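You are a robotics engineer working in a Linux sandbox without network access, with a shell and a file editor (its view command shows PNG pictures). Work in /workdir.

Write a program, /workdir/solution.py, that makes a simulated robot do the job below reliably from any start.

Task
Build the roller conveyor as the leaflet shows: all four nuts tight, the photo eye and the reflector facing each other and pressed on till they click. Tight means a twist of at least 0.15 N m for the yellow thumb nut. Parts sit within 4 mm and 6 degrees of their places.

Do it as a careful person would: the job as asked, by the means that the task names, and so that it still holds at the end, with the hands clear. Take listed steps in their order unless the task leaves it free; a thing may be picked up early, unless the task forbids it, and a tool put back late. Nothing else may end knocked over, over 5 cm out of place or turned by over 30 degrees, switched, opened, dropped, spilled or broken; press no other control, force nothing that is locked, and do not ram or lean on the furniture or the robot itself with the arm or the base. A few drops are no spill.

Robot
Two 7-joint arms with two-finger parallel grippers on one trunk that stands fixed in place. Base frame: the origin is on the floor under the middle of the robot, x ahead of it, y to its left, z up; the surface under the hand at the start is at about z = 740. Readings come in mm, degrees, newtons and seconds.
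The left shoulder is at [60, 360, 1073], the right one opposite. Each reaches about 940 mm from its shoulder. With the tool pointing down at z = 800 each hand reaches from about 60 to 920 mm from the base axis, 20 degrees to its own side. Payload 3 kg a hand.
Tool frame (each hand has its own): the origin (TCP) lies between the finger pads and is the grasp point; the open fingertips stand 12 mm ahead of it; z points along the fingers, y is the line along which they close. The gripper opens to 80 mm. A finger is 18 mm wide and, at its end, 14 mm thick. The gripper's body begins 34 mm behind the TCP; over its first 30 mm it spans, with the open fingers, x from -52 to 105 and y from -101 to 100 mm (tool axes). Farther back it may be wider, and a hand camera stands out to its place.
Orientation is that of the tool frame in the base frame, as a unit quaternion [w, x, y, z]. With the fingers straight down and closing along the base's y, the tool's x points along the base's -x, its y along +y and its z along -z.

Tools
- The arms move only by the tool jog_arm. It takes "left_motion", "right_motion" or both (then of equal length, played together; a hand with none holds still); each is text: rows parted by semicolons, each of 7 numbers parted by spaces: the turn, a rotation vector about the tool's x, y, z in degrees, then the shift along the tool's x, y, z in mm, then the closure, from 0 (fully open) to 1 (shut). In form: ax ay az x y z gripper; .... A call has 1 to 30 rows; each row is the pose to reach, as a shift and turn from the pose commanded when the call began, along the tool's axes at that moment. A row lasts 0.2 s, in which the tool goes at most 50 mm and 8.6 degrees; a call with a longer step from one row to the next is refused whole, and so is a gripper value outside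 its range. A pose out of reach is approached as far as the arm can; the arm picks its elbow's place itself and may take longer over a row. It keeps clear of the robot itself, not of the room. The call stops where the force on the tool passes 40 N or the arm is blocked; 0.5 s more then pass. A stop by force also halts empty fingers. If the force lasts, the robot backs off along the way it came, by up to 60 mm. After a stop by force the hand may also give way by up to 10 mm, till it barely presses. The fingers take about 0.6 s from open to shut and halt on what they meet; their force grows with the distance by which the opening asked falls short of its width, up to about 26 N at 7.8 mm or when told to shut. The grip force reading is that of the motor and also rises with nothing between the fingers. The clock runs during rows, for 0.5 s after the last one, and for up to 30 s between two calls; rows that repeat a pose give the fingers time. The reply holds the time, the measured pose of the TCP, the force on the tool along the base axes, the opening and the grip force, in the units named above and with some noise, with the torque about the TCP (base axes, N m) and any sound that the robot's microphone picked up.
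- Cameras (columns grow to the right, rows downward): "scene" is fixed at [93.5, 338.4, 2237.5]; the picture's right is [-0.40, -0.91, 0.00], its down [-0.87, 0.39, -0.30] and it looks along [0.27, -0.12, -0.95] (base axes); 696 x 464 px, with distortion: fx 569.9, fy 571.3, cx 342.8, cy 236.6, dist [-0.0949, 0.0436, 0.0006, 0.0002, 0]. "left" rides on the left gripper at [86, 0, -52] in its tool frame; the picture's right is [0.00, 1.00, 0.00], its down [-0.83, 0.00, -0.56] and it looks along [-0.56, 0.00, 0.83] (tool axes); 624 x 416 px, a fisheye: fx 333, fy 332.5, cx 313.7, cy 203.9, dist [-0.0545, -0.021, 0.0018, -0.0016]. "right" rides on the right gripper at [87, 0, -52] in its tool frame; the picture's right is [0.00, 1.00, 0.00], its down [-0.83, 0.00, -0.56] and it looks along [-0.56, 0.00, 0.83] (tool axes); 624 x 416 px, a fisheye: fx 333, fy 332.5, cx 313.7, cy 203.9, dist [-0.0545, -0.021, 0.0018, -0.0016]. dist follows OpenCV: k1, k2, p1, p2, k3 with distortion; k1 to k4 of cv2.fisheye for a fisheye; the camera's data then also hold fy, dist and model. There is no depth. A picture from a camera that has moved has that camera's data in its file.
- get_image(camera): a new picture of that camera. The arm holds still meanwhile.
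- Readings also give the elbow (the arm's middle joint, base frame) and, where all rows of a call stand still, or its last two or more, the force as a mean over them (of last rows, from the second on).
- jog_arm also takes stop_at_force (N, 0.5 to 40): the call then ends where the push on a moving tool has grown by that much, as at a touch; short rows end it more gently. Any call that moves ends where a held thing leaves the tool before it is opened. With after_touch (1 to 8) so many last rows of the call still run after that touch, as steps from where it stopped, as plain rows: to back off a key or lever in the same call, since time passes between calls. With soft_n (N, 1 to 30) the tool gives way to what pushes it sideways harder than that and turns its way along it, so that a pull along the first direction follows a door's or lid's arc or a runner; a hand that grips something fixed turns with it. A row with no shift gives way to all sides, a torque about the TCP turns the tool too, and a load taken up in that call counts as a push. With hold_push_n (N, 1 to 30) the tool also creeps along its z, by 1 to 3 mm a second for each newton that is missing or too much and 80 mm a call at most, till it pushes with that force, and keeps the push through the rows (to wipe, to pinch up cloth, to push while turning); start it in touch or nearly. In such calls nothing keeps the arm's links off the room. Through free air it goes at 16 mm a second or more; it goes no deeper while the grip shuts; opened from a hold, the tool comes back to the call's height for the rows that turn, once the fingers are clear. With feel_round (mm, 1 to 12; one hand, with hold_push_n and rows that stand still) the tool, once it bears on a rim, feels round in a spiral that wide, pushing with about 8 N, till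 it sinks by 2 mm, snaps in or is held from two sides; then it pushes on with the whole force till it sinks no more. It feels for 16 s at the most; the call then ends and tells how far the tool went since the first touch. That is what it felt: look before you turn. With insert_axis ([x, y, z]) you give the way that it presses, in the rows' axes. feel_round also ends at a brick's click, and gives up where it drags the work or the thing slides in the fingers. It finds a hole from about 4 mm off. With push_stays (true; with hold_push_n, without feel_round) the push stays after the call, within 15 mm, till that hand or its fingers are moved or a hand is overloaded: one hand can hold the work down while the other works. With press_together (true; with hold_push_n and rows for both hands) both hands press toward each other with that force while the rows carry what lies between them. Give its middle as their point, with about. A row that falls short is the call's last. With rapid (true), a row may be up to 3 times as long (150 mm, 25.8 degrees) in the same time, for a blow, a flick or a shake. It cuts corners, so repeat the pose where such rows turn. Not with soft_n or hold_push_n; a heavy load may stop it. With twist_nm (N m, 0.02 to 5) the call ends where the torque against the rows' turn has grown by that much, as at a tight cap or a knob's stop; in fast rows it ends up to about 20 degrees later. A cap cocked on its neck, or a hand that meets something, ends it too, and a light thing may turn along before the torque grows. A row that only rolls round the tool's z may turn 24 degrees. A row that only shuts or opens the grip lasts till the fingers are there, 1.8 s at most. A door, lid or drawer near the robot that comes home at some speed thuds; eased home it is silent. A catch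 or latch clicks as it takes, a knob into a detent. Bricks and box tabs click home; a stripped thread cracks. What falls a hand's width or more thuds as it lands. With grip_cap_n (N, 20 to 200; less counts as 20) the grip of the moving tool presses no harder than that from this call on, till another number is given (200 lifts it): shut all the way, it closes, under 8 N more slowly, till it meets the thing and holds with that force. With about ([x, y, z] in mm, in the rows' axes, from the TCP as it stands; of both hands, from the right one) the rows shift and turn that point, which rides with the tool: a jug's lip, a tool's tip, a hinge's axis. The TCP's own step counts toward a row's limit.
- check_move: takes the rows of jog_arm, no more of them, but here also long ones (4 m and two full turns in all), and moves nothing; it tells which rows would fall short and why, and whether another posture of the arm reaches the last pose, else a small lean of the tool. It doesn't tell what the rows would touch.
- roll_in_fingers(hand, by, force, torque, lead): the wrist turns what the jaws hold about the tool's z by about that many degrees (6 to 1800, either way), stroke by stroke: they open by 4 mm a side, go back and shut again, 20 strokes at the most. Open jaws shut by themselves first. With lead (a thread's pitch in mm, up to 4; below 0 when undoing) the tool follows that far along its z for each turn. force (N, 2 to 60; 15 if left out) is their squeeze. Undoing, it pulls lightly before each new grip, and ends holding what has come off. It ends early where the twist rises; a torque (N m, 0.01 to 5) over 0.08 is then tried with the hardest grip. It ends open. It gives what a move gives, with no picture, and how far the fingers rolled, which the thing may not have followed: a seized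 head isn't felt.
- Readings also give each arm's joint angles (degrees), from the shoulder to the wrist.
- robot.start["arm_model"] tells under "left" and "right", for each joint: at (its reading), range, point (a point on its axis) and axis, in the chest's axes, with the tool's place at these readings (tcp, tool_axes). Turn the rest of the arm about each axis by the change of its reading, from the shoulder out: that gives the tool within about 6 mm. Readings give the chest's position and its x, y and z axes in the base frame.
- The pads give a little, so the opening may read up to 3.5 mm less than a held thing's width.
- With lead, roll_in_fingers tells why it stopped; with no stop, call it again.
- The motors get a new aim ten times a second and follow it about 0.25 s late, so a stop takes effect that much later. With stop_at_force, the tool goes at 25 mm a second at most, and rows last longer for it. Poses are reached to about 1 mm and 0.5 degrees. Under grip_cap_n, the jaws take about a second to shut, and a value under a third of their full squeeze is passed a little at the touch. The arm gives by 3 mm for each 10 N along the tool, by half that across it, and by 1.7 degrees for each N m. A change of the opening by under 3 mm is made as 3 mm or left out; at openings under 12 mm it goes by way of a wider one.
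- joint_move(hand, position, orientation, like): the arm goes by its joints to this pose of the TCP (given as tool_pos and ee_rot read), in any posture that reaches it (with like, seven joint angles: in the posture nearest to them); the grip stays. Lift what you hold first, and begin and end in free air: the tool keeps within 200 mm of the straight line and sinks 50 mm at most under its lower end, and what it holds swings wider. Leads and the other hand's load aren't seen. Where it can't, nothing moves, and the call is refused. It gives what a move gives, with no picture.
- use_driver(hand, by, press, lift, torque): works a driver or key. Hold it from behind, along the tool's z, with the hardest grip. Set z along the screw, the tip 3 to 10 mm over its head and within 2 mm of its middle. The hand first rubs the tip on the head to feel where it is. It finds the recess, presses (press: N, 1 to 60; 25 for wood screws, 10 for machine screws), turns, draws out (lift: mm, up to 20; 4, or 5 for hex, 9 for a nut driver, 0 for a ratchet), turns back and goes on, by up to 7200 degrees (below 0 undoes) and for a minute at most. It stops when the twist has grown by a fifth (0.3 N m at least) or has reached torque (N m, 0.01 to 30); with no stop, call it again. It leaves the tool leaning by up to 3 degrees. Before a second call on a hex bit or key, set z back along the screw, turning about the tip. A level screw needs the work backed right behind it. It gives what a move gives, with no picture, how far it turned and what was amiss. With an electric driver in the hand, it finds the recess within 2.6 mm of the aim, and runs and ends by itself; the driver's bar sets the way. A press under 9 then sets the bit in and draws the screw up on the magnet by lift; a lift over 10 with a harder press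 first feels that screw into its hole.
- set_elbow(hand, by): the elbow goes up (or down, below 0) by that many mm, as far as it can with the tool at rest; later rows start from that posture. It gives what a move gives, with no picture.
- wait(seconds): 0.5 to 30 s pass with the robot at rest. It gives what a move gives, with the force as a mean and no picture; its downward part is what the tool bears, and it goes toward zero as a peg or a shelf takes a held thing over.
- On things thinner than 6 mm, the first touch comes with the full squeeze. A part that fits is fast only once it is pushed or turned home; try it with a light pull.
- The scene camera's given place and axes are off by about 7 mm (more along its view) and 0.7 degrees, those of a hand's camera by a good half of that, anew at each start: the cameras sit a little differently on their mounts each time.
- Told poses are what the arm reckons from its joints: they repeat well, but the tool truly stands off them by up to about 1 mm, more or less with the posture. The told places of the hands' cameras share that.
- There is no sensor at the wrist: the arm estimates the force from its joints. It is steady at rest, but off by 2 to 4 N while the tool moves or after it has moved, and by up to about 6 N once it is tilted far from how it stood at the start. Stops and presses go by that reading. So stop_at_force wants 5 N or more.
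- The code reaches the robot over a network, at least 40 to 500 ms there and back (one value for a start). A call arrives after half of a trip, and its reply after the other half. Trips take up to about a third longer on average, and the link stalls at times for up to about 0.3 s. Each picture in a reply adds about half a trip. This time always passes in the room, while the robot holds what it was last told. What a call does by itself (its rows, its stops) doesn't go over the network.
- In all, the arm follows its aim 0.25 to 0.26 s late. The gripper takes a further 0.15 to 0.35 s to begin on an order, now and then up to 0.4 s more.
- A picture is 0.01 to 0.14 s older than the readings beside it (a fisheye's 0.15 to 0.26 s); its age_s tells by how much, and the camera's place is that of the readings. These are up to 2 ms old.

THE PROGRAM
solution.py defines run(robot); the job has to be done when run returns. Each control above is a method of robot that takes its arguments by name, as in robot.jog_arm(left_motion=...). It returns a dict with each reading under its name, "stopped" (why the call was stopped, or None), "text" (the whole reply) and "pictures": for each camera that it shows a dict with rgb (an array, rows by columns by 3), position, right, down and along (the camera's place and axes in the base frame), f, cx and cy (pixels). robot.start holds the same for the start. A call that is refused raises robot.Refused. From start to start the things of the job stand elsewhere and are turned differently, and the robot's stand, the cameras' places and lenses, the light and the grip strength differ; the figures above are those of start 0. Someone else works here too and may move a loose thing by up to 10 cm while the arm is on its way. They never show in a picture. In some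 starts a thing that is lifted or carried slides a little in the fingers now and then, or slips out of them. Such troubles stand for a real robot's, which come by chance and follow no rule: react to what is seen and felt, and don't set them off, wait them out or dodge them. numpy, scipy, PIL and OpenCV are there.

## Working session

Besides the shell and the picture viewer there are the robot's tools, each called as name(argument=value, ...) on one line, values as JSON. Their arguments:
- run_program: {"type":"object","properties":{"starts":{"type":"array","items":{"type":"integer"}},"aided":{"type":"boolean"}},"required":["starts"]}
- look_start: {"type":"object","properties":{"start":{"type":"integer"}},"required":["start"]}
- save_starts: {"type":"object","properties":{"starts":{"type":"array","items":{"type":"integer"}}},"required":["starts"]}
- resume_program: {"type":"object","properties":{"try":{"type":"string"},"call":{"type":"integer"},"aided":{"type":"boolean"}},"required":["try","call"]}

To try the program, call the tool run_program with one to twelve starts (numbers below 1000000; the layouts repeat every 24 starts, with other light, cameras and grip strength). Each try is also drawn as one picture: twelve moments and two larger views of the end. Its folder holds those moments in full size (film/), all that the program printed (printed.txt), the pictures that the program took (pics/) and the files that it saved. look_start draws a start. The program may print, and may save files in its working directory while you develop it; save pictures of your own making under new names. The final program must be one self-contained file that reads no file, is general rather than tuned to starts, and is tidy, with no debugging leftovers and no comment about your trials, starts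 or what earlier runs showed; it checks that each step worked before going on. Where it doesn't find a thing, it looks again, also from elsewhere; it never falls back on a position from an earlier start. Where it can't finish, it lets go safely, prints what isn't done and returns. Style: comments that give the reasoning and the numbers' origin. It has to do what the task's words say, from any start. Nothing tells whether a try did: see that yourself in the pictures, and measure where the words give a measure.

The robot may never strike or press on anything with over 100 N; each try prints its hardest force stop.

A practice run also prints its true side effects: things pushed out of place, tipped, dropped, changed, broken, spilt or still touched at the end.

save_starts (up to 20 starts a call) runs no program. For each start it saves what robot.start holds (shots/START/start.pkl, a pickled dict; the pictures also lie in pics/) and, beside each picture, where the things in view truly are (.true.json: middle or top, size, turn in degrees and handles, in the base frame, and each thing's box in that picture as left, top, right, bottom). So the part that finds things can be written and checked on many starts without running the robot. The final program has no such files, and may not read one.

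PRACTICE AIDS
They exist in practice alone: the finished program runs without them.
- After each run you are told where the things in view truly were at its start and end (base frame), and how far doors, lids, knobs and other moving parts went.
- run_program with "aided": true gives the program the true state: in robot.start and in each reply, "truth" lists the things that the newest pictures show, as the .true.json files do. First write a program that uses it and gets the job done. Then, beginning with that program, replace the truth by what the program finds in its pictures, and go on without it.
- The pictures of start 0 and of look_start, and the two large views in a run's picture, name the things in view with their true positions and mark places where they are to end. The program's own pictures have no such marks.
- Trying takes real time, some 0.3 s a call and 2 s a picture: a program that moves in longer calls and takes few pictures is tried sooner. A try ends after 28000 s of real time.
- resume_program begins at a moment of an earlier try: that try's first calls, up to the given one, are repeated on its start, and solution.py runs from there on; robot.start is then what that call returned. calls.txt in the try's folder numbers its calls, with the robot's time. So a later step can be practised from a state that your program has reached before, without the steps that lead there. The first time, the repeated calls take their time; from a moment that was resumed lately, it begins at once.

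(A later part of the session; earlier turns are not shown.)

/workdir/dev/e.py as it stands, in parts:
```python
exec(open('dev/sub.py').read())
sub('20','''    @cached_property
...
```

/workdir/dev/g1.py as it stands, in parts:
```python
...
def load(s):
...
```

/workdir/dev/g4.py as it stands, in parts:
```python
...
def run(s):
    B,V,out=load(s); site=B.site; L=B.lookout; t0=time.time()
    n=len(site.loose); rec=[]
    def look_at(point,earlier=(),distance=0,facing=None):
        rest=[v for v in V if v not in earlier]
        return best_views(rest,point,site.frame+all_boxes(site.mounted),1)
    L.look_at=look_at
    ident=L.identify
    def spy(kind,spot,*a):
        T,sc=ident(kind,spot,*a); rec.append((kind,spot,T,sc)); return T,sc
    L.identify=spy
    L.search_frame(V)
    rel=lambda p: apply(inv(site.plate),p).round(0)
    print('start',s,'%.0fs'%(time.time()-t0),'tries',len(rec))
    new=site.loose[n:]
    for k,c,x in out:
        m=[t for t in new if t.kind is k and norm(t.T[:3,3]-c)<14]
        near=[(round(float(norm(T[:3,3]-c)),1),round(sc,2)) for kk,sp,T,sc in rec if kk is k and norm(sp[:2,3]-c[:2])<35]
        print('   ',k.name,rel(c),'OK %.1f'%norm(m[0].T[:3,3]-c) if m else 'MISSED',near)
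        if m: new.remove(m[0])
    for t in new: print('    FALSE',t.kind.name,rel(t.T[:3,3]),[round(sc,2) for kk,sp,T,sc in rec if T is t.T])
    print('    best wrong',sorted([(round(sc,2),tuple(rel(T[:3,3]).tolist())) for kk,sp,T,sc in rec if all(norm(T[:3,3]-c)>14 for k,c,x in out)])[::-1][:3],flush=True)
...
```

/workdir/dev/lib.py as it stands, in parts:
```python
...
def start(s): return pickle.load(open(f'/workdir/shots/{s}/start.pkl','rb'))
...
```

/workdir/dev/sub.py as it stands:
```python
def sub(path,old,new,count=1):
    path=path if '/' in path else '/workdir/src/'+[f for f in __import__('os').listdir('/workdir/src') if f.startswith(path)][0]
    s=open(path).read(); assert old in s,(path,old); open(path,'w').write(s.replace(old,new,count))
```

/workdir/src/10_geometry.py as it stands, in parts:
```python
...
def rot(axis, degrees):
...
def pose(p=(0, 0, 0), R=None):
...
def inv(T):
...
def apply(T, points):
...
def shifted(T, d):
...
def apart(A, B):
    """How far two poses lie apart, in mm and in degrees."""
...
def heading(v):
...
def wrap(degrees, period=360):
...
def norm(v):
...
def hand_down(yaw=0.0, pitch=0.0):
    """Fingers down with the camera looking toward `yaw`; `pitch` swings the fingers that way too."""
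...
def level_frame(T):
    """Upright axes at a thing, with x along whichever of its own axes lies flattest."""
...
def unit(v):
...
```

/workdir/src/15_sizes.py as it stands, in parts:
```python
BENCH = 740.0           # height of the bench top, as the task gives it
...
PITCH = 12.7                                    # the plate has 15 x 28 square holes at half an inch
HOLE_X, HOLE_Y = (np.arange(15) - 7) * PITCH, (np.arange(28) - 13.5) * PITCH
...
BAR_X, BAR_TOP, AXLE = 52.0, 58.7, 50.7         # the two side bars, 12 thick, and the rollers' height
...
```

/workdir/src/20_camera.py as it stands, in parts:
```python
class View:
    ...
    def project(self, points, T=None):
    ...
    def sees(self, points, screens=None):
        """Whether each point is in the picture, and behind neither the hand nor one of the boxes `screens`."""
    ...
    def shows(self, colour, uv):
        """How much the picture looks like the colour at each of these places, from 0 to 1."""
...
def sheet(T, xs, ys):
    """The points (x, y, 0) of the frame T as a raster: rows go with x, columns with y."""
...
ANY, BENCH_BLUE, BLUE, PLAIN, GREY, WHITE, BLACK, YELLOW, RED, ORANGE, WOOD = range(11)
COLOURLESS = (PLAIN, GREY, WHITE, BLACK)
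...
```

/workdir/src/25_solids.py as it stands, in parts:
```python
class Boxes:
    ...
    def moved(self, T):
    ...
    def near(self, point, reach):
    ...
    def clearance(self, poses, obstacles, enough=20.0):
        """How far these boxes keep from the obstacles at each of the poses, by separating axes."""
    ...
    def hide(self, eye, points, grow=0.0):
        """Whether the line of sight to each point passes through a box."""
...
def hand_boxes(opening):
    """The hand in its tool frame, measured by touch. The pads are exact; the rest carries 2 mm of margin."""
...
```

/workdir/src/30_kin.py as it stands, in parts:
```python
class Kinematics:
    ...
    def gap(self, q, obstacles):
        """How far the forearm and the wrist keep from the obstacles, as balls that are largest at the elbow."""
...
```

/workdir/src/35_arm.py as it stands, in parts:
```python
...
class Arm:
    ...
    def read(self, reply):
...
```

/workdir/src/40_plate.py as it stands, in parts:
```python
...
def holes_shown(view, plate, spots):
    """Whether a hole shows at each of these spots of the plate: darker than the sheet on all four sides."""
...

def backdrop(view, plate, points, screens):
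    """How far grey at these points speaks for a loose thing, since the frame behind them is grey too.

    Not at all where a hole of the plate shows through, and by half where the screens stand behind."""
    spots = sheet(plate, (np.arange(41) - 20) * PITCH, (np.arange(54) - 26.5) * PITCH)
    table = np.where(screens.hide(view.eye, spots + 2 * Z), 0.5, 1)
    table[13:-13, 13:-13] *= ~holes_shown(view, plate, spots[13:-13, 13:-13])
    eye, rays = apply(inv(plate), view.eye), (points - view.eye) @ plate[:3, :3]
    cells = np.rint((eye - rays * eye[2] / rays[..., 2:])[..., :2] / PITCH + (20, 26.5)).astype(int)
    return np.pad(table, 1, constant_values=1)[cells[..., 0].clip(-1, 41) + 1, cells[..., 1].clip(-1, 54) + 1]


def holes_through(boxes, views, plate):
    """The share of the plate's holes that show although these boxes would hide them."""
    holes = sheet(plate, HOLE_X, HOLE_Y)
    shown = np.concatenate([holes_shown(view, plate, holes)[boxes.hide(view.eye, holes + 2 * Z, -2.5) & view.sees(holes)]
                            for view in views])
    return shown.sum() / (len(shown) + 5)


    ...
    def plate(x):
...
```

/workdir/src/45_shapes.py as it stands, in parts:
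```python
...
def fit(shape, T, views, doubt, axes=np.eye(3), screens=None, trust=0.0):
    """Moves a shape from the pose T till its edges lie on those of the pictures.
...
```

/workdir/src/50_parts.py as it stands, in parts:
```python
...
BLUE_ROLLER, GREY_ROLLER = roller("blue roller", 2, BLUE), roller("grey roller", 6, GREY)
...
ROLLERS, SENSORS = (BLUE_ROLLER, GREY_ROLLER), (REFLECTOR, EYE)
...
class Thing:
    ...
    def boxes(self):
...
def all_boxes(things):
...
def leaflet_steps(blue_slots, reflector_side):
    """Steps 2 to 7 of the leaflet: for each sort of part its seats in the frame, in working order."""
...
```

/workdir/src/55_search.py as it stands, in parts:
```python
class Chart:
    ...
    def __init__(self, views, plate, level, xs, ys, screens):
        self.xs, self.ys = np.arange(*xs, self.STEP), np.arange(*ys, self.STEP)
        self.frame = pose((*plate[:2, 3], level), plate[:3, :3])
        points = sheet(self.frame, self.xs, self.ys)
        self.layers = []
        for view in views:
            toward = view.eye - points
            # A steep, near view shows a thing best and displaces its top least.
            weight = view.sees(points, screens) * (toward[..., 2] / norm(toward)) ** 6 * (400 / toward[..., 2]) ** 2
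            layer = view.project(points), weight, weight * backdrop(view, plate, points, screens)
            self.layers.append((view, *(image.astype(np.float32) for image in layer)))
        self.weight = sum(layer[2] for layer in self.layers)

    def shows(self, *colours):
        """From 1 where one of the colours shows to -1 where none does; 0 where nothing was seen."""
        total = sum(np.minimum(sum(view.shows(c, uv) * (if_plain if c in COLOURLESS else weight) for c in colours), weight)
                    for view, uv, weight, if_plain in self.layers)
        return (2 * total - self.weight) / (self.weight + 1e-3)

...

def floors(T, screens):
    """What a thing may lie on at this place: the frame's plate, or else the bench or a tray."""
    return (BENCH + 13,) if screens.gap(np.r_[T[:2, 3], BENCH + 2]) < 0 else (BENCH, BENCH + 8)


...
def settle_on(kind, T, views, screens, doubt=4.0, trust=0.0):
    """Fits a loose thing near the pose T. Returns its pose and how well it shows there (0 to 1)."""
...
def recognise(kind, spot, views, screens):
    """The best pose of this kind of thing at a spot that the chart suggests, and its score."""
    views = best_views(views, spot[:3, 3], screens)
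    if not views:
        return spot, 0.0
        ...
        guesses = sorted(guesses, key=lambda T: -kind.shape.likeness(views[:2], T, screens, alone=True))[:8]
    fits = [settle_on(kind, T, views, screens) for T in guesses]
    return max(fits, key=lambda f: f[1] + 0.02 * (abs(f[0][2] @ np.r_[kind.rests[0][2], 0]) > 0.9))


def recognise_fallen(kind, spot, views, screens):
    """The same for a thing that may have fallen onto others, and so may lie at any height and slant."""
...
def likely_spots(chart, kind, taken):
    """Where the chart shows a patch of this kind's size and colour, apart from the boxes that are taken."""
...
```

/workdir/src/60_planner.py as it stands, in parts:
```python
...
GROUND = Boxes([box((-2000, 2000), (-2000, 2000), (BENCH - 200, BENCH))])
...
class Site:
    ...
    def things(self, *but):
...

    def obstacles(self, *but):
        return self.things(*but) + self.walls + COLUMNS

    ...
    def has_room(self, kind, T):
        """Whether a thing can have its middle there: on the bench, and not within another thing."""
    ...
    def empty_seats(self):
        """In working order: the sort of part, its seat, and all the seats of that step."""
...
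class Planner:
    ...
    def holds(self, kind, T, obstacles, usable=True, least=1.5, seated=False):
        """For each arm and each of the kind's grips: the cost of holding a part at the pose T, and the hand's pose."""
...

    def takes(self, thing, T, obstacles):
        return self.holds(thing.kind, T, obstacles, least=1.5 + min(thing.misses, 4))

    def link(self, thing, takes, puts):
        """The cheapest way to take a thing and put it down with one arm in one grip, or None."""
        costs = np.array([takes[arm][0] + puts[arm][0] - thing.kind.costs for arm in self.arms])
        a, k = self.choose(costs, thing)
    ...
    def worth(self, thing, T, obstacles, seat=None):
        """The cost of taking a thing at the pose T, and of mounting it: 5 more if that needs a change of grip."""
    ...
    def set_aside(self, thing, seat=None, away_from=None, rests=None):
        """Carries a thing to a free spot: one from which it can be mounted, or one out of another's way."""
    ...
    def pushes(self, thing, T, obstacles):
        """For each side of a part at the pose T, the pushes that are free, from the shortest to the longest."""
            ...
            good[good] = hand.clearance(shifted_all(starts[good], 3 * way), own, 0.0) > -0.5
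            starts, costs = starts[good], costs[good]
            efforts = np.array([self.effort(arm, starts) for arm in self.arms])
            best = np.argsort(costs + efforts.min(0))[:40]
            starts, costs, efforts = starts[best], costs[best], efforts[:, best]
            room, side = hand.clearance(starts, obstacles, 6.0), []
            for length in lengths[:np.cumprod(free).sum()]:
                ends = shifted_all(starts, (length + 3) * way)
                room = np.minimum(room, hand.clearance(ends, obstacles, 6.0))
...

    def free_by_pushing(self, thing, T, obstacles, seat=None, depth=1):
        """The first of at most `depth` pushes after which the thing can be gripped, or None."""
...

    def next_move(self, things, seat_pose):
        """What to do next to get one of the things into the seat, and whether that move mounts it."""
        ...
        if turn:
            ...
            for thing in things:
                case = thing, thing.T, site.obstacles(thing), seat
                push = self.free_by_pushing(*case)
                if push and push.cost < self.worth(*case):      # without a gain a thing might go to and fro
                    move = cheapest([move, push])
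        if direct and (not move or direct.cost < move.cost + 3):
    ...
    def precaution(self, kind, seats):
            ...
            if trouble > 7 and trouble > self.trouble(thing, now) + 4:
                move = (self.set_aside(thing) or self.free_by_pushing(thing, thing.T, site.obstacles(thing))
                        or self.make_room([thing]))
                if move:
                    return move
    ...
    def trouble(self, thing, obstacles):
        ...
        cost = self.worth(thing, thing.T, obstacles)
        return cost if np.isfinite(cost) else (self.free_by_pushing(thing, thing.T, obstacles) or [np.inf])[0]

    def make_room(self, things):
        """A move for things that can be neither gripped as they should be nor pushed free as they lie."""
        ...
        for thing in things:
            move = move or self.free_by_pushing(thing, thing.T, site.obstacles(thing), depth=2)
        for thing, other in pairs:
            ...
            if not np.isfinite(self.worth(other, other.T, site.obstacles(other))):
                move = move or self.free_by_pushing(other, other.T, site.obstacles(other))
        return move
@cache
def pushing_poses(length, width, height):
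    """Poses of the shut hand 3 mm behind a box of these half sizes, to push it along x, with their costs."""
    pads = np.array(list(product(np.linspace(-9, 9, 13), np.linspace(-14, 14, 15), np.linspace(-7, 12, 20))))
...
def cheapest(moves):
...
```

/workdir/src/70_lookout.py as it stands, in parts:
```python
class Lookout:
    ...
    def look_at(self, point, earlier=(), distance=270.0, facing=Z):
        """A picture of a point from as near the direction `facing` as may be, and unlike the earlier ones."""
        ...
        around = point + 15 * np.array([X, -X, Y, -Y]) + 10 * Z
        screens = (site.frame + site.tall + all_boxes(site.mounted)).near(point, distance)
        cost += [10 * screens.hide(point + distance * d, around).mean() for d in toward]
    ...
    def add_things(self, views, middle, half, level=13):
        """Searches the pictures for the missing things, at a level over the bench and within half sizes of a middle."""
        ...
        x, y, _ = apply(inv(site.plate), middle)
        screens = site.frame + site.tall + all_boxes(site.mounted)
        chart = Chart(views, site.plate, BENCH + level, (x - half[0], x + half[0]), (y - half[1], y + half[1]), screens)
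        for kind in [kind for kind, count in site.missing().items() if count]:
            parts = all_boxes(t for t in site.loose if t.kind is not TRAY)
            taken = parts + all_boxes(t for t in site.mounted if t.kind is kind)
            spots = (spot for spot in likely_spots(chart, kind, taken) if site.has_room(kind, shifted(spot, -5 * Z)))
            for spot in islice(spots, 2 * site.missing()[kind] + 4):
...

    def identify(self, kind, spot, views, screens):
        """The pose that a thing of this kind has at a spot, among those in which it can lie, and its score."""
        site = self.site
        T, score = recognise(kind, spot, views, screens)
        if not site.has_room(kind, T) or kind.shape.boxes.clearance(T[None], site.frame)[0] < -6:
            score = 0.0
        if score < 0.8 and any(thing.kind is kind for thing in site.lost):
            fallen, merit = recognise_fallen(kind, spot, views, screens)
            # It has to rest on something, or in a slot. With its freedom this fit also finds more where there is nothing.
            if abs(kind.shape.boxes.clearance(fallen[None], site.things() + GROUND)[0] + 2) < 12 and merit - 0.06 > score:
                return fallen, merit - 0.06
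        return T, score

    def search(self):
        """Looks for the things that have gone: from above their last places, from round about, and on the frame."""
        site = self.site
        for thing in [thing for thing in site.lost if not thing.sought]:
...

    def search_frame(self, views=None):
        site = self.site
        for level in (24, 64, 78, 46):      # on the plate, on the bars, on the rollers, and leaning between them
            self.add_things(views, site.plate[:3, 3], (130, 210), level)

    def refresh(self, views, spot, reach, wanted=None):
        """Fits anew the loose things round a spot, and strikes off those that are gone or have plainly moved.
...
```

```bash
cd /workdir && export OMP_NUM_THREADS=1; python - <<'E'
exec(open('dev/sub.py').read())
s=open('src/40_plate.py').read()
a=s.index('def backdrop'); b=s.index('def holes_through')
sub('40',s[a:b],'''def backdrop(view, plate, points, screens):
    """What lies behind these points in a picture, as two weights: for the open bench, and for a covered hole.

    The frame is as grey as some of the parts, so before the screens grey counts by half, and before
    the plate just where it hides the holes."""
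    spots = sheet(plate, (np.arange(41) - 20) * PITCH, (np.arange(54) - 26.5) * PITCH)
    table = np.where(screens.hide(view.eye, spots + 2 * Z)[..., None], (0.5, 0), (1, 0))
    holes = table[13:-13, 13:-13]
    holes[holes[..., 0] == 1] = (0, 1)
    holes[holes_shown(view, plate, spots[13:-13, 13:-13])] = 0
    eye, rays = apply(inv(plate), view.eye), (points - view.eye) @ plate[:3, :3]
    cells = np.rint((eye - rays * eye[2] / rays[..., 2:])[..., :2] / PITCH + (20, 26.5)).astype(int)
    return table[cells[..., 0].clip(0, 40), cells[..., 1].clip(0, 53)].transpose(2, 0, 1)


''')
sub('55','''            layer = view.project(points), weight, weight * backdrop(view, plate, points, screens)
            self.layers.append((view, *(image.astype(np.float32) for image in layer)))
''','''            layer = view.project(points), weight, *backdrop(view, plate, points, screens)
            self.layers.append((view, *(image.astype(np.float32) for image in layer)))
''')
sub('55','''        total = sum(np.minimum(sum(view.shows(c, uv) * (if_plain if c in COLOURLESS else weight) for c in colours), weight)
                    for view, uv, weight, if_plain in self.layers)
''','''        total = 0
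        for view, uv, weight, bench, hole in self.layers:
            # On the plate a thing lies in the frame's shade, so how light it looks tells nothing.
            tints = (view.shows(c, uv) * bench + view.shows(PLAIN, uv) * hole if c in COLOURLESS else view.shows(c, uv)
                     for c in colours)
            total += weight * np.minimum(sum(tints), 1)
''')
sub('55','''    fits = [settle_on(kind, T, views, screens) for T in guesses]
''','''    fits = [settle_on(kind, T, views, screens, trust=0.3 * (levels[0] > BENCH)) for T in guesses]     # shade on the plate
''')
sub('70','''            taken = parts + all_boxes(t for t in site.mounted if t.kind is kind)
            spots = (spot for spot in likely_spots(chart, kind, taken) if''','''            spots = (spot for spot in likely_spots(chart, kind, parts) if''')
sub('70','''        if score < 0.8 and any(thing.kind is kind for thing in site.lost):
            fallen, merit = recognise_fallen(kind, spot, views, screens)
''','''        score *= 1 - holes_through(kind.shape.boxes.moved(T), views, site.plate)
        if score < 0.8 and any(thing.kind is kind for thing in site.lost):
            fallen, merit = recognise_fallen(kind, spot, views, screens)
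            merit *= 1 - holes_through(kind.shape.boxes.moved(fallen), views, site.plate)
''')
sub('70','for level in (24, 64, 78, 46):','for level in (84, 66, 45, 24):')
E
sed -i 's/round(sc,2)/round(float(sc),2)/g' dev/g4.py
(python dev/g4.py 0 1 2 3 4 > /tmp/a.txt 2>&1 &  python dev/g4.py 5 6 7 8 9 > /tmp/b.txt 2>&1; wait); cat /tmp/a.txt /tmp/b.txt
```

```text
start 0 10s tries 6
    grey roller [  -2. -133.   59.] OK 1.8 [(1.7, 0.82), (1.8, 0.8)]
    blue roller [ -2. 173.  13.] OK 1.5 [(1.5, 0.74), (23.5, 0.0)]
    blue roller [ 131. -145.    7.] MISSED [(2.2, 0.65), (2.0, 0.62)]
    best wrong [(0.0, (13.0, 154.0, 13.0))]
start 1 10s tries 6
    grey roller [-46.  34.  13.] OK 1.0 [(4.7, 0.59), (1.0, 0.71)]
    grey roller [-128. -182.   -0.] OK 1.7 [(1.7, 0.81)]
    grey roller [ 3. 57. 13.] OK 1.2 [(1.2, 0.77)]
    best wrong [(0.06, (72.0, 97.0, 43.0)), (0.0, (111.0, 104.0, -0.0))]
start 2 7s tries 4
    grey roller [-5. 37. 66.] OK 0.6 [(0.9, 0.84), (0.6, 0.82)]
    blue roller [-35. -58.  13.] OK 0.7 [(0.7, 0.77)]
    blue roller [ 57. -83.  13.] OK 0.7 [(0.7, 0.74)]
    best wrong []
start 3 11s tries 6
    grey roller [  0. 116.  57.] OK 0.4 [(0.5, 0.74), (0.4, 0.72)]
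    grey roller [ 60. 103.  13.] OK 1.0 [(1.0, 0.79)]
    grey roller [ -31. -105.   73.] OK 1.4 [(1.5, 0.83), (1.4, 0.83)]
    best wrong [(0.0, (70.0, 194.0, -0.0))]
start 4 6s tries 4
    blue roller [-56. -40.  13.] OK 0.5 [(0.4, 0.71), (0.5, 0.72)]
    grey roller [ -28. -114.   13.] OK 0.7 [(0.7, 0.82)]
    blue roller [ -43. -212.   -0.] OK 0.4 [(0.4, 0.77)]
    best wrong []
start 5 9s tries 6
    grey roller [ 45. 120.  13.] OK 0.3 [(0.3, 0.77)]
    blue roller [30. 11. 13.] OK 3.7 [(0.6, 0.71), (3.7, 0.72)]
    blue roller [   1. -152.   51.] OK 2.1 [(1.4, 0.73), (2.1, 0.72)]
    best wrong [(0.0, (-66.0, -199.0, -0.0))]
start 6 10s tries 6
    grey roller [-13. -22.  66.] OK 1.5 [(1.4, 0.84), (1.5, 0.82), (55.2, 0.5), (53.9, 0.53), (58.4, 0.42)]
    grey roller [-1. 44. 13.] OK 0.2 [(0.2, 0.77)]
    best wrong [(0.53, (-5.0, -16.0, 13.0)), (0.5, (-4.0, -16.0, 12.0)), (0.42, (8.0, -22.0, 11.0))]
start 7 11s tries 9
    grey roller [ -0. -21.  62.] OK 0.8 [(1.1, 0.84), (0.8, 0.83), (51.4, 0.64), (50.2, 0.68), (51.0, 0.61), (50.0, 0.12)]
    grey roller [12. 75. 13.] OK 0.4 [(0.4, 0.87)]
    grey roller [ -38. -123.   13.] OK 0.8 [(4.9, 0.59), (0.8, 0.75)]
    best wrong [(0.68, (9.0, -2.0, 16.0)), (0.64, (10.0, -10.0, 13.0)), (0.61, (-9.0, -15.0, 12.0))]
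start 8 3s tries 3
    grey roller [ 33. -97.  13.] OK 1.1 [(1.1, 0.76)]
    blue roller [ -18. -147.   13.] OK 0.6 [(0.6, 0.8)]
    best wrong [(0.0, (-22.0, 193.0, -0.0))]
start 9 12s tries 7
    grey roller [-27. 142.  13.] OK 0.3 [(0.4, 0.66), (0.3, 0.77)]
    grey roller [-65.  42.  13.] OK 0.6 [(0.6, 0.77)]
    grey roller [ 109. -171.   -0.] OK 1.2 [(1.6, 0.68), (1.2, 0.8), (0.9, 0.0)]
    best wrong [(0.0, (88.0, 213.0, -0.0))]
```

```bash
cd /workdir && export OMP_NUM_THREADS=1; cat > dev/g5.py <<'E'
exec(open('dev/g1.py').read().split("if __name__")[0])
def share(boxes,views,plate,screens,f=0.8):
    holes = sheet(plate, HOLE_X, HOLE_Y); n=k=0
    for view in views:
        m=boxes.hide(view.eye, holes + 2 * Z, -2.5) & view.sees(holes+2*Z,screens)
        sh=holes_shown(view, plate, holes)[m]; n+=len(sh); k+=sh.sum()
    return f'{k}/{n}'
for s in range(10):
    B,V,out=load(s); site=B.site; screens=site.frame+site.tall+all_boxes(site.mounted)
    for k,c,t in out:
        best=None
        for y in (t['yaw']+90,):
            T,sc=fit(k.shape,pose(c,rot(Z,y)),V,[2,2,2,0,10,3],rot(Z,y),screens)
        bx=k.shape.boxes.moved(T)
        print(s,k.name,apply(inv(site.plate),c).round(),share(bx,V,site.plate,None),share(bx,V,site.plate,screens),'| off',share(k.shape.boxes.moved(T@pose((0,12,0))),V,site.plate,screens),share(k.shape.boxes.moved(T@pose((30,0,0))),V,site.plate,screens),share(k.shape.boxes.moved(T@pose((0,0,-40))),V,site.plate,screens))
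E
python dev/g5.py
```

```text
0 grey roller [  -2. -133.   59.] 0/106 0/88 | off 26/64 5/60 63/97
0 blue roller [ -2. 173.  13.] 1/55 1/55 | off 0/0 4/48 0/0
0 blue roller [ 131. -145.    7.] 3/6 3/5 | off 0/1 8/11 0/0
1 grey roller [-46.  34.  13.] 2/119 1/40 | off 34/64 9/35 0/0
1 grey roller [-128. -182.   -0.] 0/0 0/0 | off 0/0 7/7 0/0
1 grey roller [ 3. 57. 13.] 8/123 6/99 | off 56/101 13/76 0/0
2 grey roller [-5. 37. 66.] 3/187 1/155 | off 70/151 19/131 71/125
2 blue roller [-35. -58.  13.] 7/106 7/78 | off 52/84 38/104 0/0
2 blue roller [ 57. -83.  13.] 4/104 4/28 | off 48/59 24/42 0/0
3 grey roller [  0. 116.  57.] 4/162 0/125 | off 31/93 13/101 72/116
3 grey roller [ 60. 103.  13.] 0/113 0/58 | off 23/64 17/73 0/0
3 grey roller [ -31. -105.   73.] 2/119 0/18 | off 17/26 7/18 7/22
4 blue roller [-56. -40.  13.] 2/104 1/43 | off 36/56 20/45 0/0
4 grey roller [ -28. -114.   13.] 0/90 0/83 | off 51/90 7/63 0/0
4 blue roller [ -43. -212.   -0.] 0/0 0/0 | off 0/0 2/2 0/0
5 grey roller [ 45. 120.  13.] 3/103 3/58 | off 52/84 8/62 0/0
5 blue roller [30. 11. 13.] 7/116 6/89 | off 42/86 34/113 0/0
5 blue roller [   1. -152.   51.] 0/49 0/42 | off 63/87 5/35 111/138
6 grey roller [-13. -22.  66.] 10/180 0/37 | off 1/35 2/34 1/30
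6 grey roller [-1. 44. 13.] 0/123 0/89 | off 44/80 25/97 0/0
7 grey roller [ -0. -21.  62.] 1/186 0/72 | off 0/24 23/75 0/42
7 grey roller [12. 75. 13.] 0/111 0/104 | off 54/105 7/89 0/0
7 grey roller [ -38. -123.   13.] 4/97 3/38 | off 16/40 19/40 0/0
8 grey roller [ 33. -97.  13.] 1/88 1/88 | off 43/83 20/88 0/0
8 blue roller [ -18. -147.   13.] 3/91 3/79 | off 22/60 16/66 0/0
9 grey roller [-27. 142.  13.] 1/127 1/90 | off 48/100 26/81 0/0
9 grey roller [-65.  42.  13.] 4/114 4/62 | off 26/50 4/47 0/0
9 grey roller [ 109. -171.   -0.] 0/0 0/0 | off 0/0 0/0 0/0
```

```bash
cd /workdir && export OMP_NUM_THREADS=1; python - <<'E'
exec(open('dev/sub.py').read())
sub('40','''    """The share of the plate's holes that show although these boxes would hide them."""''','''    """Whether the plate's holes show where these boxes would hide them; a few may seem to by chance."""''')
sub('40','return shown.sum() / (len(shown) + 5)','return shown.sum() > 0.15 * len(shown) + 5')
s=open('src/70_lookout.py').read()
a=s.index('    def identify'); b=s.index('    def search(self)')
sub('70',s[a:b],'''    def identify(self, kind, spot, views, screens):
        """The pose that a thing of this kind has at a spot, among those in which it can lie, and its score."""
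        site, boxes = self.site, kind.shape.boxes
        T, score = recognise(kind, spot, views, screens)
        if (not site.has_room(kind, T) or boxes.clearance(T[None], site.frame)[0] < -6
                or holes_through(boxes.moved(T), views, site.plate)):
            score = 0.0
        if score < 0.8 and any(thing.kind is kind for thing in site.lost):
            fallen, merit = recognise_fallen(kind, spot, views, screens)
            # It has to rest on something, or in a slot. With its freedom this fit also finds more where there is nothing.
            if (merit - 0.06 > score and abs(boxes.clearance(fallen[None], site.things() + GROUND)[0] + 2) < 12
                    and not holes_through(boxes.moved(fallen), views, site.plate)):
                return fallen, merit - 0.06
        return T, score

''')
E
(python dev/g4.py 0 1 2 3 4 > /tmp/a.txt 2>&1 &  python dev/g4.py 5 6 7 8 9 > /tmp/b.txt 2>&1; wait); cat /tmp/a.txt /tmp/b.txt
```

```text
start 0 7s tries 6
    grey roller [  -2. -133.   59.] OK 1.8 [(1.7, 0.82), (1.8, 0.8)]
    blue roller [ -2. 173.  13.] OK 1.5 [(1.5, 0.76), (23.5, 0.0)]
    blue roller [ 131. -145.    7.] OK 2.0 [(2.2, 0.85), (2.0, 0.83)]
    best wrong [(0.0, (13.0, 154.0, 13.0))]
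start 1 8s tries 6
    grey roller [-46.  34.  13.] OK 1.0 [(4.7, 0.63), (1.0, 0.73)]
    grey roller [-128. -182.   -0.] OK 1.7 [(1.7, 0.81)]
    grey roller [ 3. 57. 13.] OK 1.2 [(1.2, 0.83)]
    best wrong [(0.0, (111.0, 104.0, -0.0)), (0.0, (111.0, 104.0, -0.0))]
start 2 6s tries 4
    grey roller [-5. 37. 66.] OK 0.6 [(0.9, 0.85), (0.6, 0.84)]
    blue roller [-35. -58.  13.] OK 0.7 [(0.7, 0.82)]
    blue roller [ 57. -83.  13.] OK 0.7 [(0.7, 0.76)]
    best wrong []
start 3 11s tries 6
    grey roller [  0. 116.  57.] OK 0.4 [(0.5, 0.76), (0.4, 0.76)]
    grey roller [ 60. 103.  13.] OK 1.0 [(1.0, 0.8)]
    grey roller [ -31. -105.   73.] OK 1.4 [(1.5, 0.84), (1.4, 0.83)]
    best wrong [(0.0, (70.0, 194.0, -0.0))]
start 4 4s tries 3
    blue roller [-56. -40.  13.] OK 0.4 [(0.4, 0.74)]
    grey roller [ -28. -114.   13.] OK 0.7 [(0.7, 0.82)]
    blue roller [ -43. -212.   -0.] OK 0.4 [(0.4, 0.77)]
    best wrong []
start 5 8s tries 5
    grey roller [ 45. 120.  13.] OK 0.3 [(0.3, 0.79)]
    blue roller [30. 11. 13.] OK 0.6 [(0.6, 0.73)]
    blue roller [   1. -152.   51.] OK 2.1 [(1.4, 0.73), (2.1, 0.72)]
    best wrong [(0.0, (-66.0, -199.0, -0.0))]
start 6 9s tries 5
    grey roller [-13. -22.  66.] OK 1.5 [(1.4, 0.85), (1.5, 0.82), (55.2, 0.56), (53.5, 0.76)]
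    grey roller [-1. 44. 13.] OK 0.2 [(0.2, 0.77)]
    FALSE grey roller [ -6. -20.  13.] [0.76]
    best wrong [(0.76, (-6.0, -20.0, 13.0)), (0.56, (-4.0, -16.0, 12.0))]
start 7 10s tries 9
    grey roller [ -0. -21.  62.] OK 0.8 [(1.1, 0.84), (0.8, 0.83), (51.4, 0.68), (50.2, 0.68), (51.0, 0.62), (50.0, 0.12)]
    grey roller [12. 75. 13.] OK 0.4 [(0.4, 0.87)]
    grey roller [ -38. -123.   13.] OK 0.8 [(4.9, 0.63), (0.8, 0.8)]
    best wrong [(0.68, (10.0, -10.0, 13.0)), (0.68, (9.0, -2.0, 16.0)), (0.62, (-9.0, -15.0, 12.0))]
start 8 3s tries 3
    grey roller [ 33. -97.  13.] OK 1.1 [(1.1, 0.77)]
    blue roller [ -18. -147.   13.] OK 0.6 [(0.6, 0.83)]
    best wrong [(0.0, (-22.0, 193.0, -0.0))]
start 9 10s tries 7
    grey roller [-27. 142.  13.] OK 0.3 [(3.8, 0.69), (0.3, 0.8)]
    grey roller [-65.  42.  13.] OK 0.6 [(0.6, 0.79)]
    grey roller [ 109. -171.   -0.] OK 1.2 [(1.6, 0.68), (1.2, 0.8), (0.9, 0.0)]
    best wrong [(0.0, (88.0, 213.0, -0.0))]
```

```bash
cd /workdir && grep -h "DRAG" runs/037_start*/log.txt | cut -c1-220; cat src/30_kin.py
```

```text
[125 200s] DRAG blue roller mode 0 touch -1.1 end -1.1 False [ 0.4 -0.8  2.6] [ 0.4 -0.9  4.7] [ 1.  -3.1  5.1] None went [38.6  1.1  0.1] 0.2 0.91
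[137 218s] DRAG thumb nut mode 1 touch 0.8 end 0.2 False [ 0.5 -0.4 -0.6] [ 0.5 -0.4 -0.6] [ 1.1  0.4 -0.7] stopped in row 3 (left hand): the force on the tool passed its limit at 40 N (the readings are from after the st
[132 228s] DRAG grey roller mode 0 touch -0.2 end -0.4 False [ 0.  -1.   2.2] [-0.8 -1.3  6.3] [ 0.5 -3.6  5.3] None went [40.4  1.1  0.1] 0.1 0.89
[144 250s] DRAG reflector mode 1 touch 0.9 end -0.4 False [ 0.  -0.2  1.1] [ 0.  -0.2  1.1] [ 2.8 -2.7  6. ] None went [30.8 -0.5 -0. ] 0.5 0.92
[128 213s] DRAG grey roller mode 1 touch 1.2 end -0.2 False [-0.8  0.2  0.5] [-0.8  0.2  0.5] [-0.7 -0.5  3.5] None went [38.6  1.2  0.2] 0.2 0.82
[140 232s] DRAG photo eye mode 0 touch -0.3 end -0.3 True [-0.6  0.  -1.3] [-1.6  0.2  1.8] [-0.9 -0.3  0.5] stopped in row 3 (right hand): the force on the tool changed by as much as was asked; the commanded pose now li
[120 171s] DRAG grey roller mode 1 touch 1.0 end -0.8 False [ 0.8 -1.6  0.9] [ 0.8 -1.6  0.9] [-0.6 -2.7  5.5] None went [35.5  0.4  0.2] 0.3 0.86
[129 185s] DRAG thumb nut mode 1 touch 0.8 end -0.2 False [-0.5  0.4 -1.5] [-0.5  0.4 -1.5] [0.5 2.5 1.7] None went [35.1 -0.3  0.2] 0.0 0.94
[123 182s] DRAG grey roller mode 1 touch 0.6 end -0.9 False [-0.2  1.3  2. ] [-0.2  1.3  2. ] [1.  0.4 4.3] None went [26.1  2.2  0.1] 0.2 0.92
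[135 201s] DRAG thumb nut mode 0 touch 0.5 end 0.3 True [-0.1 -1.3  1.1] [-0.7 -1.2  4.4] [-3.9  0.3  8.3] None went [30.9  0.   0.1] 0.0 0.95
[121 187s] DRAG blue roller mode 1 touch 0.3 end -0.3 False [0.4 0.4 0.6] [0.4 0.4 0.6] [-2.8  0.7  4.2] None went [34.2  1.7  0.1] 0.1 0.88
[132 207s] DRAG thumb nut mode 1 touch 1.0 end -0.5 False [ 1.  -0.3 -1.2] [ 1.  -0.3 -1.2] [ 4.  -1.1  4.7] None went [36.3 -0.4  0.2] 0.0 0.99
[127 178s] DRAG grey roller mode 0 touch -0.4 end -0.8 True [ 2.3 -0.7  1. ] [ 1.1 -0.7  2.7] [ 1.5 -0.7  5.1] None went [33.2 -0.6  0.2] 0.6 0.91
[138 195s] DRAG photo eye mode 0 touch -0.0 end 0.2 True [-0.8  1.   2. ] [-2.7  1.3  7.3] [-1.   2.4  1.9] stopped in row 4 (right hand): the force on the tool passed its limit at 40 N (the readings are from after the s
[123 183s] DRAG grey roller mode 0 touch -0.5 end -0.9 True [ 1.5 -0.3  3.4] [0.4 0.1 7.6] [1.6 0.1 4.6] None went [36.4  2.8  0.2] 0.1 0.89
[135 200s] DRAG thumb nut mode 0 touch 0.4 end 0.5 True [ 0.6 -0.3  0.7] [-0.4 -0.4  3.6] [ 0.1 -0.8  0.4] stopped in row 4 (left hand): the force on the tool passed its limit at 40 N (the readings are from after the sto
[173 252s] DRAG grey roller mode 0 touch -0.0 end -0.2 True [ 1.2 -0.6  0.3] [ 1.1 -1.5  4. ] [-0.5 -1.9  3.7] None went [39.6 -1.3  0.2] 0.3 0.84
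[185 269s] DRAG thumb nut mode 0 touch 0.0 end 0.2 True [ 0.1  0.6 -0.1] [-0.4  0.8  2.7] [ 0.7 -0.7  3.2] stopped in row 4 (left hand): the force on the tool passed its limit at 40 N (the readings are from after the sto
[138 213s] DRAG grey roller mode 1 touch 1.1 end -0.3 False [-0.2  0.3  0.1] [-0.2  0.3  0.1] [-0.7  0.4  6.4] None went [38.5 -0.1  0.1] 0.2 0.91
[148 227s] DRAG thumb nut mode 0 touch 0.4 end 0.3 False [ 2.8 -0.6  3.3] [0.1 0.5 6.8] [-2.5  1.8  8.2] stopped in row 11 (left hand): the force on the tool changed by as much as was asked; the commanded pose now lies o
class Kinematics:
    """The arm's chain as robot.start describes it, for choosing postures and foreseeing reach."""

    def __init__(self, model, chest):
        self.at = np.array(model["at"], float)
        self.low, self.high = np.array(model["range"], float).T
        self.axis = np.array(model["axis"], float) @ chest[:3, :3].T
        self.axis /= norm(self.axis)[:, None]
        self.point = apply(chest, model["point"])
        u, _, vt = np.linalg.svd(np.array(model["tool_axes"], float).T)
        self.tool = chest @ pose(model["tcp"], u @ vt)
        self.shoulder = self.point[0]
        self.sense = np.sign(self.axis[0, 2])       # the left arm counts its turns mirrored
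        self.cross = np.array([np.cross(np.eye(3), a) for a in self.axis])

    def forward(self, q):
        """For postures (n, 7): the tool's place and axes, and each joint's point and axis."""
        angle = np.radians(q - self.at)
        R, t = np.tile(np.eye(3), (len(q), 1, 1)), np.zeros((len(q), 3))
        points, axes = [], []
        for j, K in enumerate(self.cross):
            points.append(R @ self.point[j] + t)
            axes.append(R @ self.axis[j])
            a = angle[:, j, None, None]
            R = R @ (np.eye(3) + np.sin(a) * K + (1 - np.cos(a)) * (K @ K))
            t = points[-1] - R @ self.point[j]
        return R @ self.tool[:3, 3] + t, R @ self.tool[:3, :3], np.stack(points, 1), np.stack(axes, 1)

    def poses(self, q):
        return np.array([pose(p, R) for p, R in zip(*self.forward(q)[:2])])

    def solve(self, T, seed=None):
        """Postures for the poses T (n, 4, 4) with the elbow upright, and whether each is reached."""
        p, R = T[:, :3, 3], T[:, :3, :3]
        if seed is None:
            out = p - self.shoulder
            azimuth = np.degrees(np.arctan2(out[:, 1], out[:, 0]))
            yaw = np.degrees(np.arctan2(-R[:, 0, 1], R[:, 1, 1]))
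            middle = (self.low[6] + self.high[6]) / 2
            q = np.tile([0.0, 20, 0, 120, 0, 45, 0], (len(T), 1))
            q[:, 0] = self.sense * azimuth
            q[:, 6] = middle + wrap(self.sense * (azimuth - yaw) - middle)
        else:
            q = seed + np.zeros((len(T), 7))
        low, high = self.low + 4, self.high - 4
        high[3] -= 4                                # a folded forearm would meet the upper arm
        low[3] += 22                                # a straight elbow leaves no reach to correct with
        for step in range(40):
            tp, tR, points, axes = self.forward(q)
            error = np.hstack([(p - tp) / 300, Rotation.from_matrix(R @ tR.transpose(0, 2, 1)).as_rotvec()])
            J = np.concatenate([np.cross(axes, tp[:, None] - points) / 300, axes], 2).transpose(0, 2, 1)
            # The spare freedom keeps joint 3 near zero, which holds the elbow over the arm, off the walls.
            weight = np.array([0, 0, 0.06, 0, 0.015, 0, 0]) * (1 if step < 30 else 0.05)
            H = J.transpose(0, 2, 1) @ J + np.diag(weight ** 2 + 1e-3)
            g = np.einsum("nij,ni->nj", J, error) - weight ** 2 * np.radians(q)
            pinned = ((q <= low) & (g < 0)) | ((q >= high) & (g > 0))
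            H += pinned[:, :, None] * np.eye(7) * 1e3
            dq = np.degrees(np.linalg.solve(H, g[..., None])[..., 0])
            q = np.clip(q + dq * np.minimum(1, 20 / np.maximum(np.abs(dq).max(1, keepdims=True), 1e-9)), low, high)
        return q, norm(error) < 0.004

    def strain(self, q):
        """A cost for postures near a limit or with a twisted wrist, where the robot swings the elbow far out."""
        slack = np.minimum(q - self.low - 22 * (np.arange(7) == 3), self.high - q)
        wrist = q[:, 6] - (self.low[6] + self.high[6]) / 2
        twist = (q[:, 2] / 25) ** 2 + (q[:, 4] / 60) ** 2 + (wrist / 300) ** 2
        return ((np.maximum(30 - slack, 0) / 20) ** 2).sum(1) + twist

    def gap(self, q, obstacles):
        """How far the forearm and the wrist keep from the obstacles, as balls that are largest at the elbow."""
        p, R, points, _ = self.forward(q)
        forearm = points[:, 3, None] + np.linspace(0, 1, 6)[:, None] * (points[:, 4] - points[:, 3])[:, None]
        balls = np.concatenate([forearm, (p - 215 * R[..., 2])[:, None]], 1)
        return (obstacles.gap(balls) - (130, 115, 90, 65, 65, 65, 65)).min(1)
```

```bash
cd /workdir && export OMP_NUM_THREADS=1; python - <<'E'
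exec(open('dev/sub.py').read())
# site
sub('60','''    def obstacles(self, *but):''','''    def screens(self):
        """What stands high enough to hide other things."""
        return self.frame + self.tall + all_boxes(t for t in self.loose + self.mounted if t.T[2, 3] > BENCH + 40)

    def obstacles(self, *but):''')
sub('70','screens = (site.frame + site.tall + all_boxes(site.mounted)).near(point, distance)','screens = site.screens().near(point, distance)')
sub('70','screens = site.frame + site.tall + all_boxes(site.mounted)\n','screens = site.screens()\n')
s=open('src/70_lookout.py').read()
a=s.index('    def search_frame'); b=s.index('    def refresh')
sub('70',s[a:b],'''    def search_frame(self):
        """Looks at the frame from above and then, if need be, from both sides under its bars."""
        site, views = self.site, []
        above = [((0, y, BAR_TOP), Z) for y in (120, 40, -40, -120)]
        aslant = [((40 * s, y * s, 12), unit(Z + 0.8 * s * X)) for s in (-1, 1) for y in (-110, 0, 110)]
        for looks in (above, aslant):
            for point, facing in looks if site.lost else ():
                views += self.look_at(apply(site.plate, point), (), 260, facing)
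            for level in (84, 66, 45, 24):      # on the rollers, on the bars, leaning on them, and on the plate
                if site.lost and views:
                    self.add_things(views, site.plate[:3, 3], (130, 210), level)

''')
sub('55','''def floors(T, screens):
    """What a thing may lie on at this place: the frame's plate, or else the bench or a tray."""
    return (BENCH + 13,) if screens.gap(np.r_[T[:2, 3], BENCH + 2]) < 0 else (BENCH, BENCH + 8)
''','''def over_plate(T, frame):
    return frame.gap(np.r_[T[:2, 3], BENCH + 2]) < 0


def floors(T, screens):
    """What a thing may lie on at this place: the frame's plate, or else the bench or a tray."""
    return (BENCH + 13,) if over_plate(T, screens) else (BENCH, BENCH + 8)
''')
sub('55','''    fits = [settle_on(kind, T, views, screens, trust=0.3 * (levels[0] > BENCH)) for T in guesses]     # shade on the plate
''','''    trust = 0.3 * over_plate(spot, screens)         # in the frame's shade the colours tell less
    fits = [settle_on(kind, T, views, screens, trust=trust) for T in guesses]
''')
# planner
sub('60','''    def takes(self, thing, T, obstacles):
        return self.holds(thing.kind, T, obstacles, least=1.5 + min(thing.misses, 4))
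''','''    def takes(self, thing, T, obstacles):
        draw = way_out(thing.kind, T, obstacles)
        if draw is not None and draw.any():         # the hand needs room all along that way
            obstacles = sum((obstacles.near(T[:3, 3], 250).moved(pose(-s * draw)) for s in (0.3, 0.6, 1)), obstacles)
        return self.holds(thing.kind, T, obstacles, draw is not None, 1.5 + min(thing.misses, 4))
''')
sub('60','''@cache
def pushing_poses''','''def way_out(kind, T, obstacles):
    """The shortest draw along its length after which a part is free to be lifted; None if it stays under something."""
    way = level_frame(T)[:3, 0]
    grazing = min(kind.shape.boxes.clearance(T[None], obstacles, 1.0)[0], 0) - 2.5
    for length in sorted(range(-90, 91, 15), key=abs):
        path = [shifted(T, share * length * way) for share in (0.3, 0.6, 1)]
        path += [shifted(path[-1], height * Z) for height in range(10, 80, 10)]
        if kind.shape.boxes.clearance(np.array(path), obstacles, 1.0).min() > grazing:
            return (length + 6 * np.sign(length)) * way
    return None


@cache
def pushing_poses''')
sub('60','''            starts, costs = starts[good], costs[good]
            efforts''','''            starts, costs = starts[good], costs[good]
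            if kind in ROLLERS and yaw % 180 == 0:
                drags = self.dragging_poses(T)
                starts, costs = np.vstack([starts, drags]), np.r_[costs, np.full(len(drags), 2.0)]
                good = hand.clearance(starts, obstacles, 2.6) > least
                starts, costs = starts[good], costs[good]
            efforts''')
sub('60','''    def free_by_pushing(self, thing, T, obstacles, seat=None, depth=1):''','''    def dragging_poses(self, T):
        """Between the bars there is seldom room behind a roller, but shut fingertips on its top drag it along."""
        tops = (shifted(T @ pose((x, 0, 0)), (11 + 12) * Z) for x in range(-40, 41, 8) if abs(T[2, 0]) < 0.05)
        return np.array([pose(top[:3, 3], self.site.plate[:3, :3] @ hand_down(yaw)) for top in tops
                         for yaw in range(0, 360, 90) if over_plate(top, self.site.frame)]).reshape(-1, 4, 4)

    def free_by_pushing(self, thing, T, obstacles, seat=None, depth=1):''')
s=open('src/60_planner.py').read()
a=s.index('    def free_by_pushing'); b=s.index('    def next_move')
sub('60',s[a:b],'''    def free_by_pushing(self, thing, obstacles, seat=None, stages=1):
        """The first of the pushes after which the thing can be gripped, or None. It pushes on from so many stages."""
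        options, reached = [], [(thing.T, None)]
        for T, first in islice(reached, stages):
            for side in self.pushes(thing, T, obstacles):
                plans = [(shifted(T, push.stroke - 3 * unit(push.stroke)),
                          first._replace(cost=first.cost + push.cost) if first else push) for push in side]
                reached += [plan for plan in plans[::-3] if all(apart(plan[0], P)[0] > 11 for P, _ in reached)]
                for there, push in plans:
                    rest = self.worth(thing, there, obstacles, seat)
                    options.append(push._replace(cost=push.cost + rest))
                    if rest < 2:
                        break
            if cheapest(options):
                break
        return cheapest(options)

''')
sub('60','''                case = thing, thing.T, site.obstacles(thing), seat
                push = self.free_by_pushing(*case)
                if push and push.cost < self.worth(*case):      # without a gain a thing might go to and fro
''','''                obstacles = site.obstacles(thing)
                push = self.free_by_pushing(thing, obstacles, seat)
                if push and push.cost < self.worth(thing, thing.T, obstacles, seat):    # or it might go to and fro
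''')
sub('60','''                move = (self.set_aside(thing) or self.free_by_pushing(thing, thing.T, site.obstacles(thing))
                        or self.make_room([thing]))
''','''                move = self.set_aside(thing) or self.free_by_pushing(thing, site.obstacles(thing)) or self.make_room([thing])
''')
sub('60','self.free_by_pushing(thing, thing.T, obstacles) or','self.free_by_pushing(thing, obstacles) or')
sub('60','self.free_by_pushing(thing, thing.T, site.obstacles(thing), depth=2)','self.free_by_pushing(thing, site.obstacles(thing), stages=30)')
sub('60','self.free_by_pushing(other, other.T, site.obstacles(other))','self.free_by_pushing(other, site.obstacles(other))')
E
cat > dev/g6.py <<'E'
exec(open('dev/g1.py').read().split("if __name__")[0])
# planner on rollers lying on the plate
def solve(B,T,verbose=True):
    site,P=B.site,B.planner
    t=Thing(GREY_ROLLER,T); site.loose.append(t); out=[]; t0=time.time()
    seat=site.empty_seats()[0][1]
    rel=lambda T: '(%.0f,%.0f)'%tuple(apply(inv(site.plate),T[:3,3])[:2])
    ok=False
    for i in range(7):
        m,mounts=P.next_move([t],seat)
        m=m or P.make_room([t])
        if not m: break
        if isinstance(m,Push):
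            drag=hand_boxes(0).clearance(m.start[None],t.boxes())[0]<0.5
            t.T=shifted(t.T,m.stroke-3*unit(m.stroke)); out.append(f"{'drag' if drag else 'push'}>{rel(t.T)}c{m.cost:.0f}")
            if not over_plate(t.T,site.frame) and t.boxes().clearance(pose((0,0,-13))[None],site.frame)[0]>0: t.T=shifted(t.T,-13*Z)
        elif m.thing is t:
            d=way_out(t.kind,t.T,site.obstacles(t)); out.append(f"{'mount' if mounts else 'aside'} draw {norm(d):.0f} c{m.cost:.0f}"); ok=True; break
        else:
            out.append('move '+m.thing.kind.name); m.thing.T=m.target
    site.loose.remove(t)
    print('OK  ' if ok else 'FAIL',rel(T),'yaw %.0f'%wrap(heading(T[:3,0]),180),'mounted',len(site.mounted),' '.join(out),'%.0fs'%(time.time()-t0),flush=True)
    return ok
if __name__=='__main__':
  for s in map(int,sys.argv[1:]):
    B,V,out=load(s); site=B.site; site.steps=leaflet_steps([5,7],1); B.lookout.look_at=lambda *a,**k: []
    screens=site.screens()
    for k,c,x in out:
        if abs(c[2]-BENCH-24)<3:
            T,sc=fit(k.shape,pose(c,rot(Z,x['yaw']+90)),V,[2,2,0,0,0,3],rot(Z,x['yaw']+90),screens)
            print(s,end=' '); solve(B,T)
E
(timeout 560 python dev/g6.py 0 1 2 3 4 > /tmp/a.txt 2>&1 &  timeout 560 python dev/g6.py 5 6 7 8 9 > /tmp/b.txt 2>&1; wait); cat /tmp/a.txt /tmp/b.txt
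```

```text
0 OK   (-1,172) yaw -1 mounted 0 mount draw 0 c1 0s
1 FAIL (-47,35) yaw -66 mounted 4 move guide rail move thumb nut move thumb nut push>(-57,-110)c3 move photo eye move guide rail push>(-107,-107)c2 19s
1 OK   (2,56) yaw -51 mounted 4 push>(10,226)c4 push>(-29,194)c4 mount draw 0 c2 20s
2 FAIL (-35,-58) yaw -36 mounted 0 move guide rail push>(-43,-158)c5 drag>(38,-216)c5 move grey roller move reflector push>(30,-315)c5 move photo eye 58s
2 FAIL (56,-83) yaw 75 mounted 0 push>(121,-84)c2 push>(133,-87)c12 push>(198,-88)c2 push>(263,-89)c2 13s
3 FAIL (60,102) yaw -55 mounted 4 push>(84,100)c2 push>(108,97)c2 push>(132,95)c2 push>(156,92)c2 push>(180,90)c2 push>(203,88)c2 push>(227,85)c2 19s
4 FAIL (-56,-40) yaw 61 mounted 0 move guide rail move grey roller push>(-92,-39)c1 push>(-128,-38)c1 push>(-176,-125)c5 move grey roller move end stop 15s
4 OK   (-27,-113) yaw 78 mounted 0 push>(-41,-177)c3 mount draw 36 c1 2s
5 OK   (45,120) yaw -69 mounted 0 move thumb nut push>(110,120)c2 push>(81,195)c3 mount draw 0 c1 7s
5 OK   (30,11) yaw 16 mounted 0 push>(65,21)c7 push>(76,24)c5 drag>(88,27)c3 mount draw 36 c1 16s
6 OK   (-1,44) yaw -54 mounted 4 move thumb nut push>(14,188)c8 mount draw 21 c1 31s
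7 OK   (12,75) yaw -6 mounted 3 drag>(-24,79)c9 drag>(-60,82)c7 drag>(-95,86)c4 mount draw 36 c2 25s
7 OK   (-37,-123) yaw -59 mounted 3 move grey roller drag>(4,-191)c5 mount draw 0 c2 5s
8 OK   (33,-97) yaw 85 mounted 0 move grey roller move reflector push>(113,-99)c2 push>(106,-179)c3 mount draw 0 c1 15s
8 OK   (-19,-146) yaw -28 mounted 0 push>(-13,-136)c11 drag>(8,-147)c8 drag>(52,-170)c6 mount draw 51 c2 25s
9 OK   (-27,142) yaw 30 mounted 2 drag>(4,160)c5 mount draw 0 c2 2s
9 OK   (-65,42) yaw -52 mounted 2 drag>(-126,121)c6 mount draw 0 c2 2s
```

```bash
cd /workdir && export OMP_NUM_THREADS=1; python - <<'E'
exec(open('dev/sub.py').read())
sub('dev/g6.py',"        if isinstance(m,Push):\n","        if isinstance(m,Push) and m.thing is not t:\n            m.thing.T=shifted(m.thing.T,m.stroke-3*unit(m.stroke)); out.append('shove '+m.thing.kind.name)\n        elif isinstance(m,Push):\n")
sub('dev/g6.py',"range(7)","range(10)")
E
(timeout 560 python dev/g6.py 1 2 > /tmp/a.txt 2>&1 &  timeout 560 python dev/g6.py 3 4 > /tmp/b.txt 2>&1; wait); cat /tmp/a.txt /tmp/b.txt
```

```text
1 FAIL (-47,35) yaw -66 mounted 4 move guide rail move thumb nut move thumb nut shove guide rail move guide rail 10s
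1 FAIL (2,56) yaw -51 mounted 4 shove grey roller shove end stop 37s
2 FAIL (-35,-58) yaw -36 mounted 0 move guide rail shove guide rail move guide rail shove grey roller move grey roller 127s
2 FAIL (56,-83) yaw 75 mounted 0  1s
3 FAIL (60,102) yaw -55 mounted 4 shove grey roller move grey roller 5s
4 FAIL (-56,-40) yaw 61 mounted 0 move guide rail move grey roller shove guide rail move guide rail 6s
4 OK   (-27,-113) yaw 78 mounted 0 move grey roller push>(-41,-177)c3 mount draw 36 c1 5s
```

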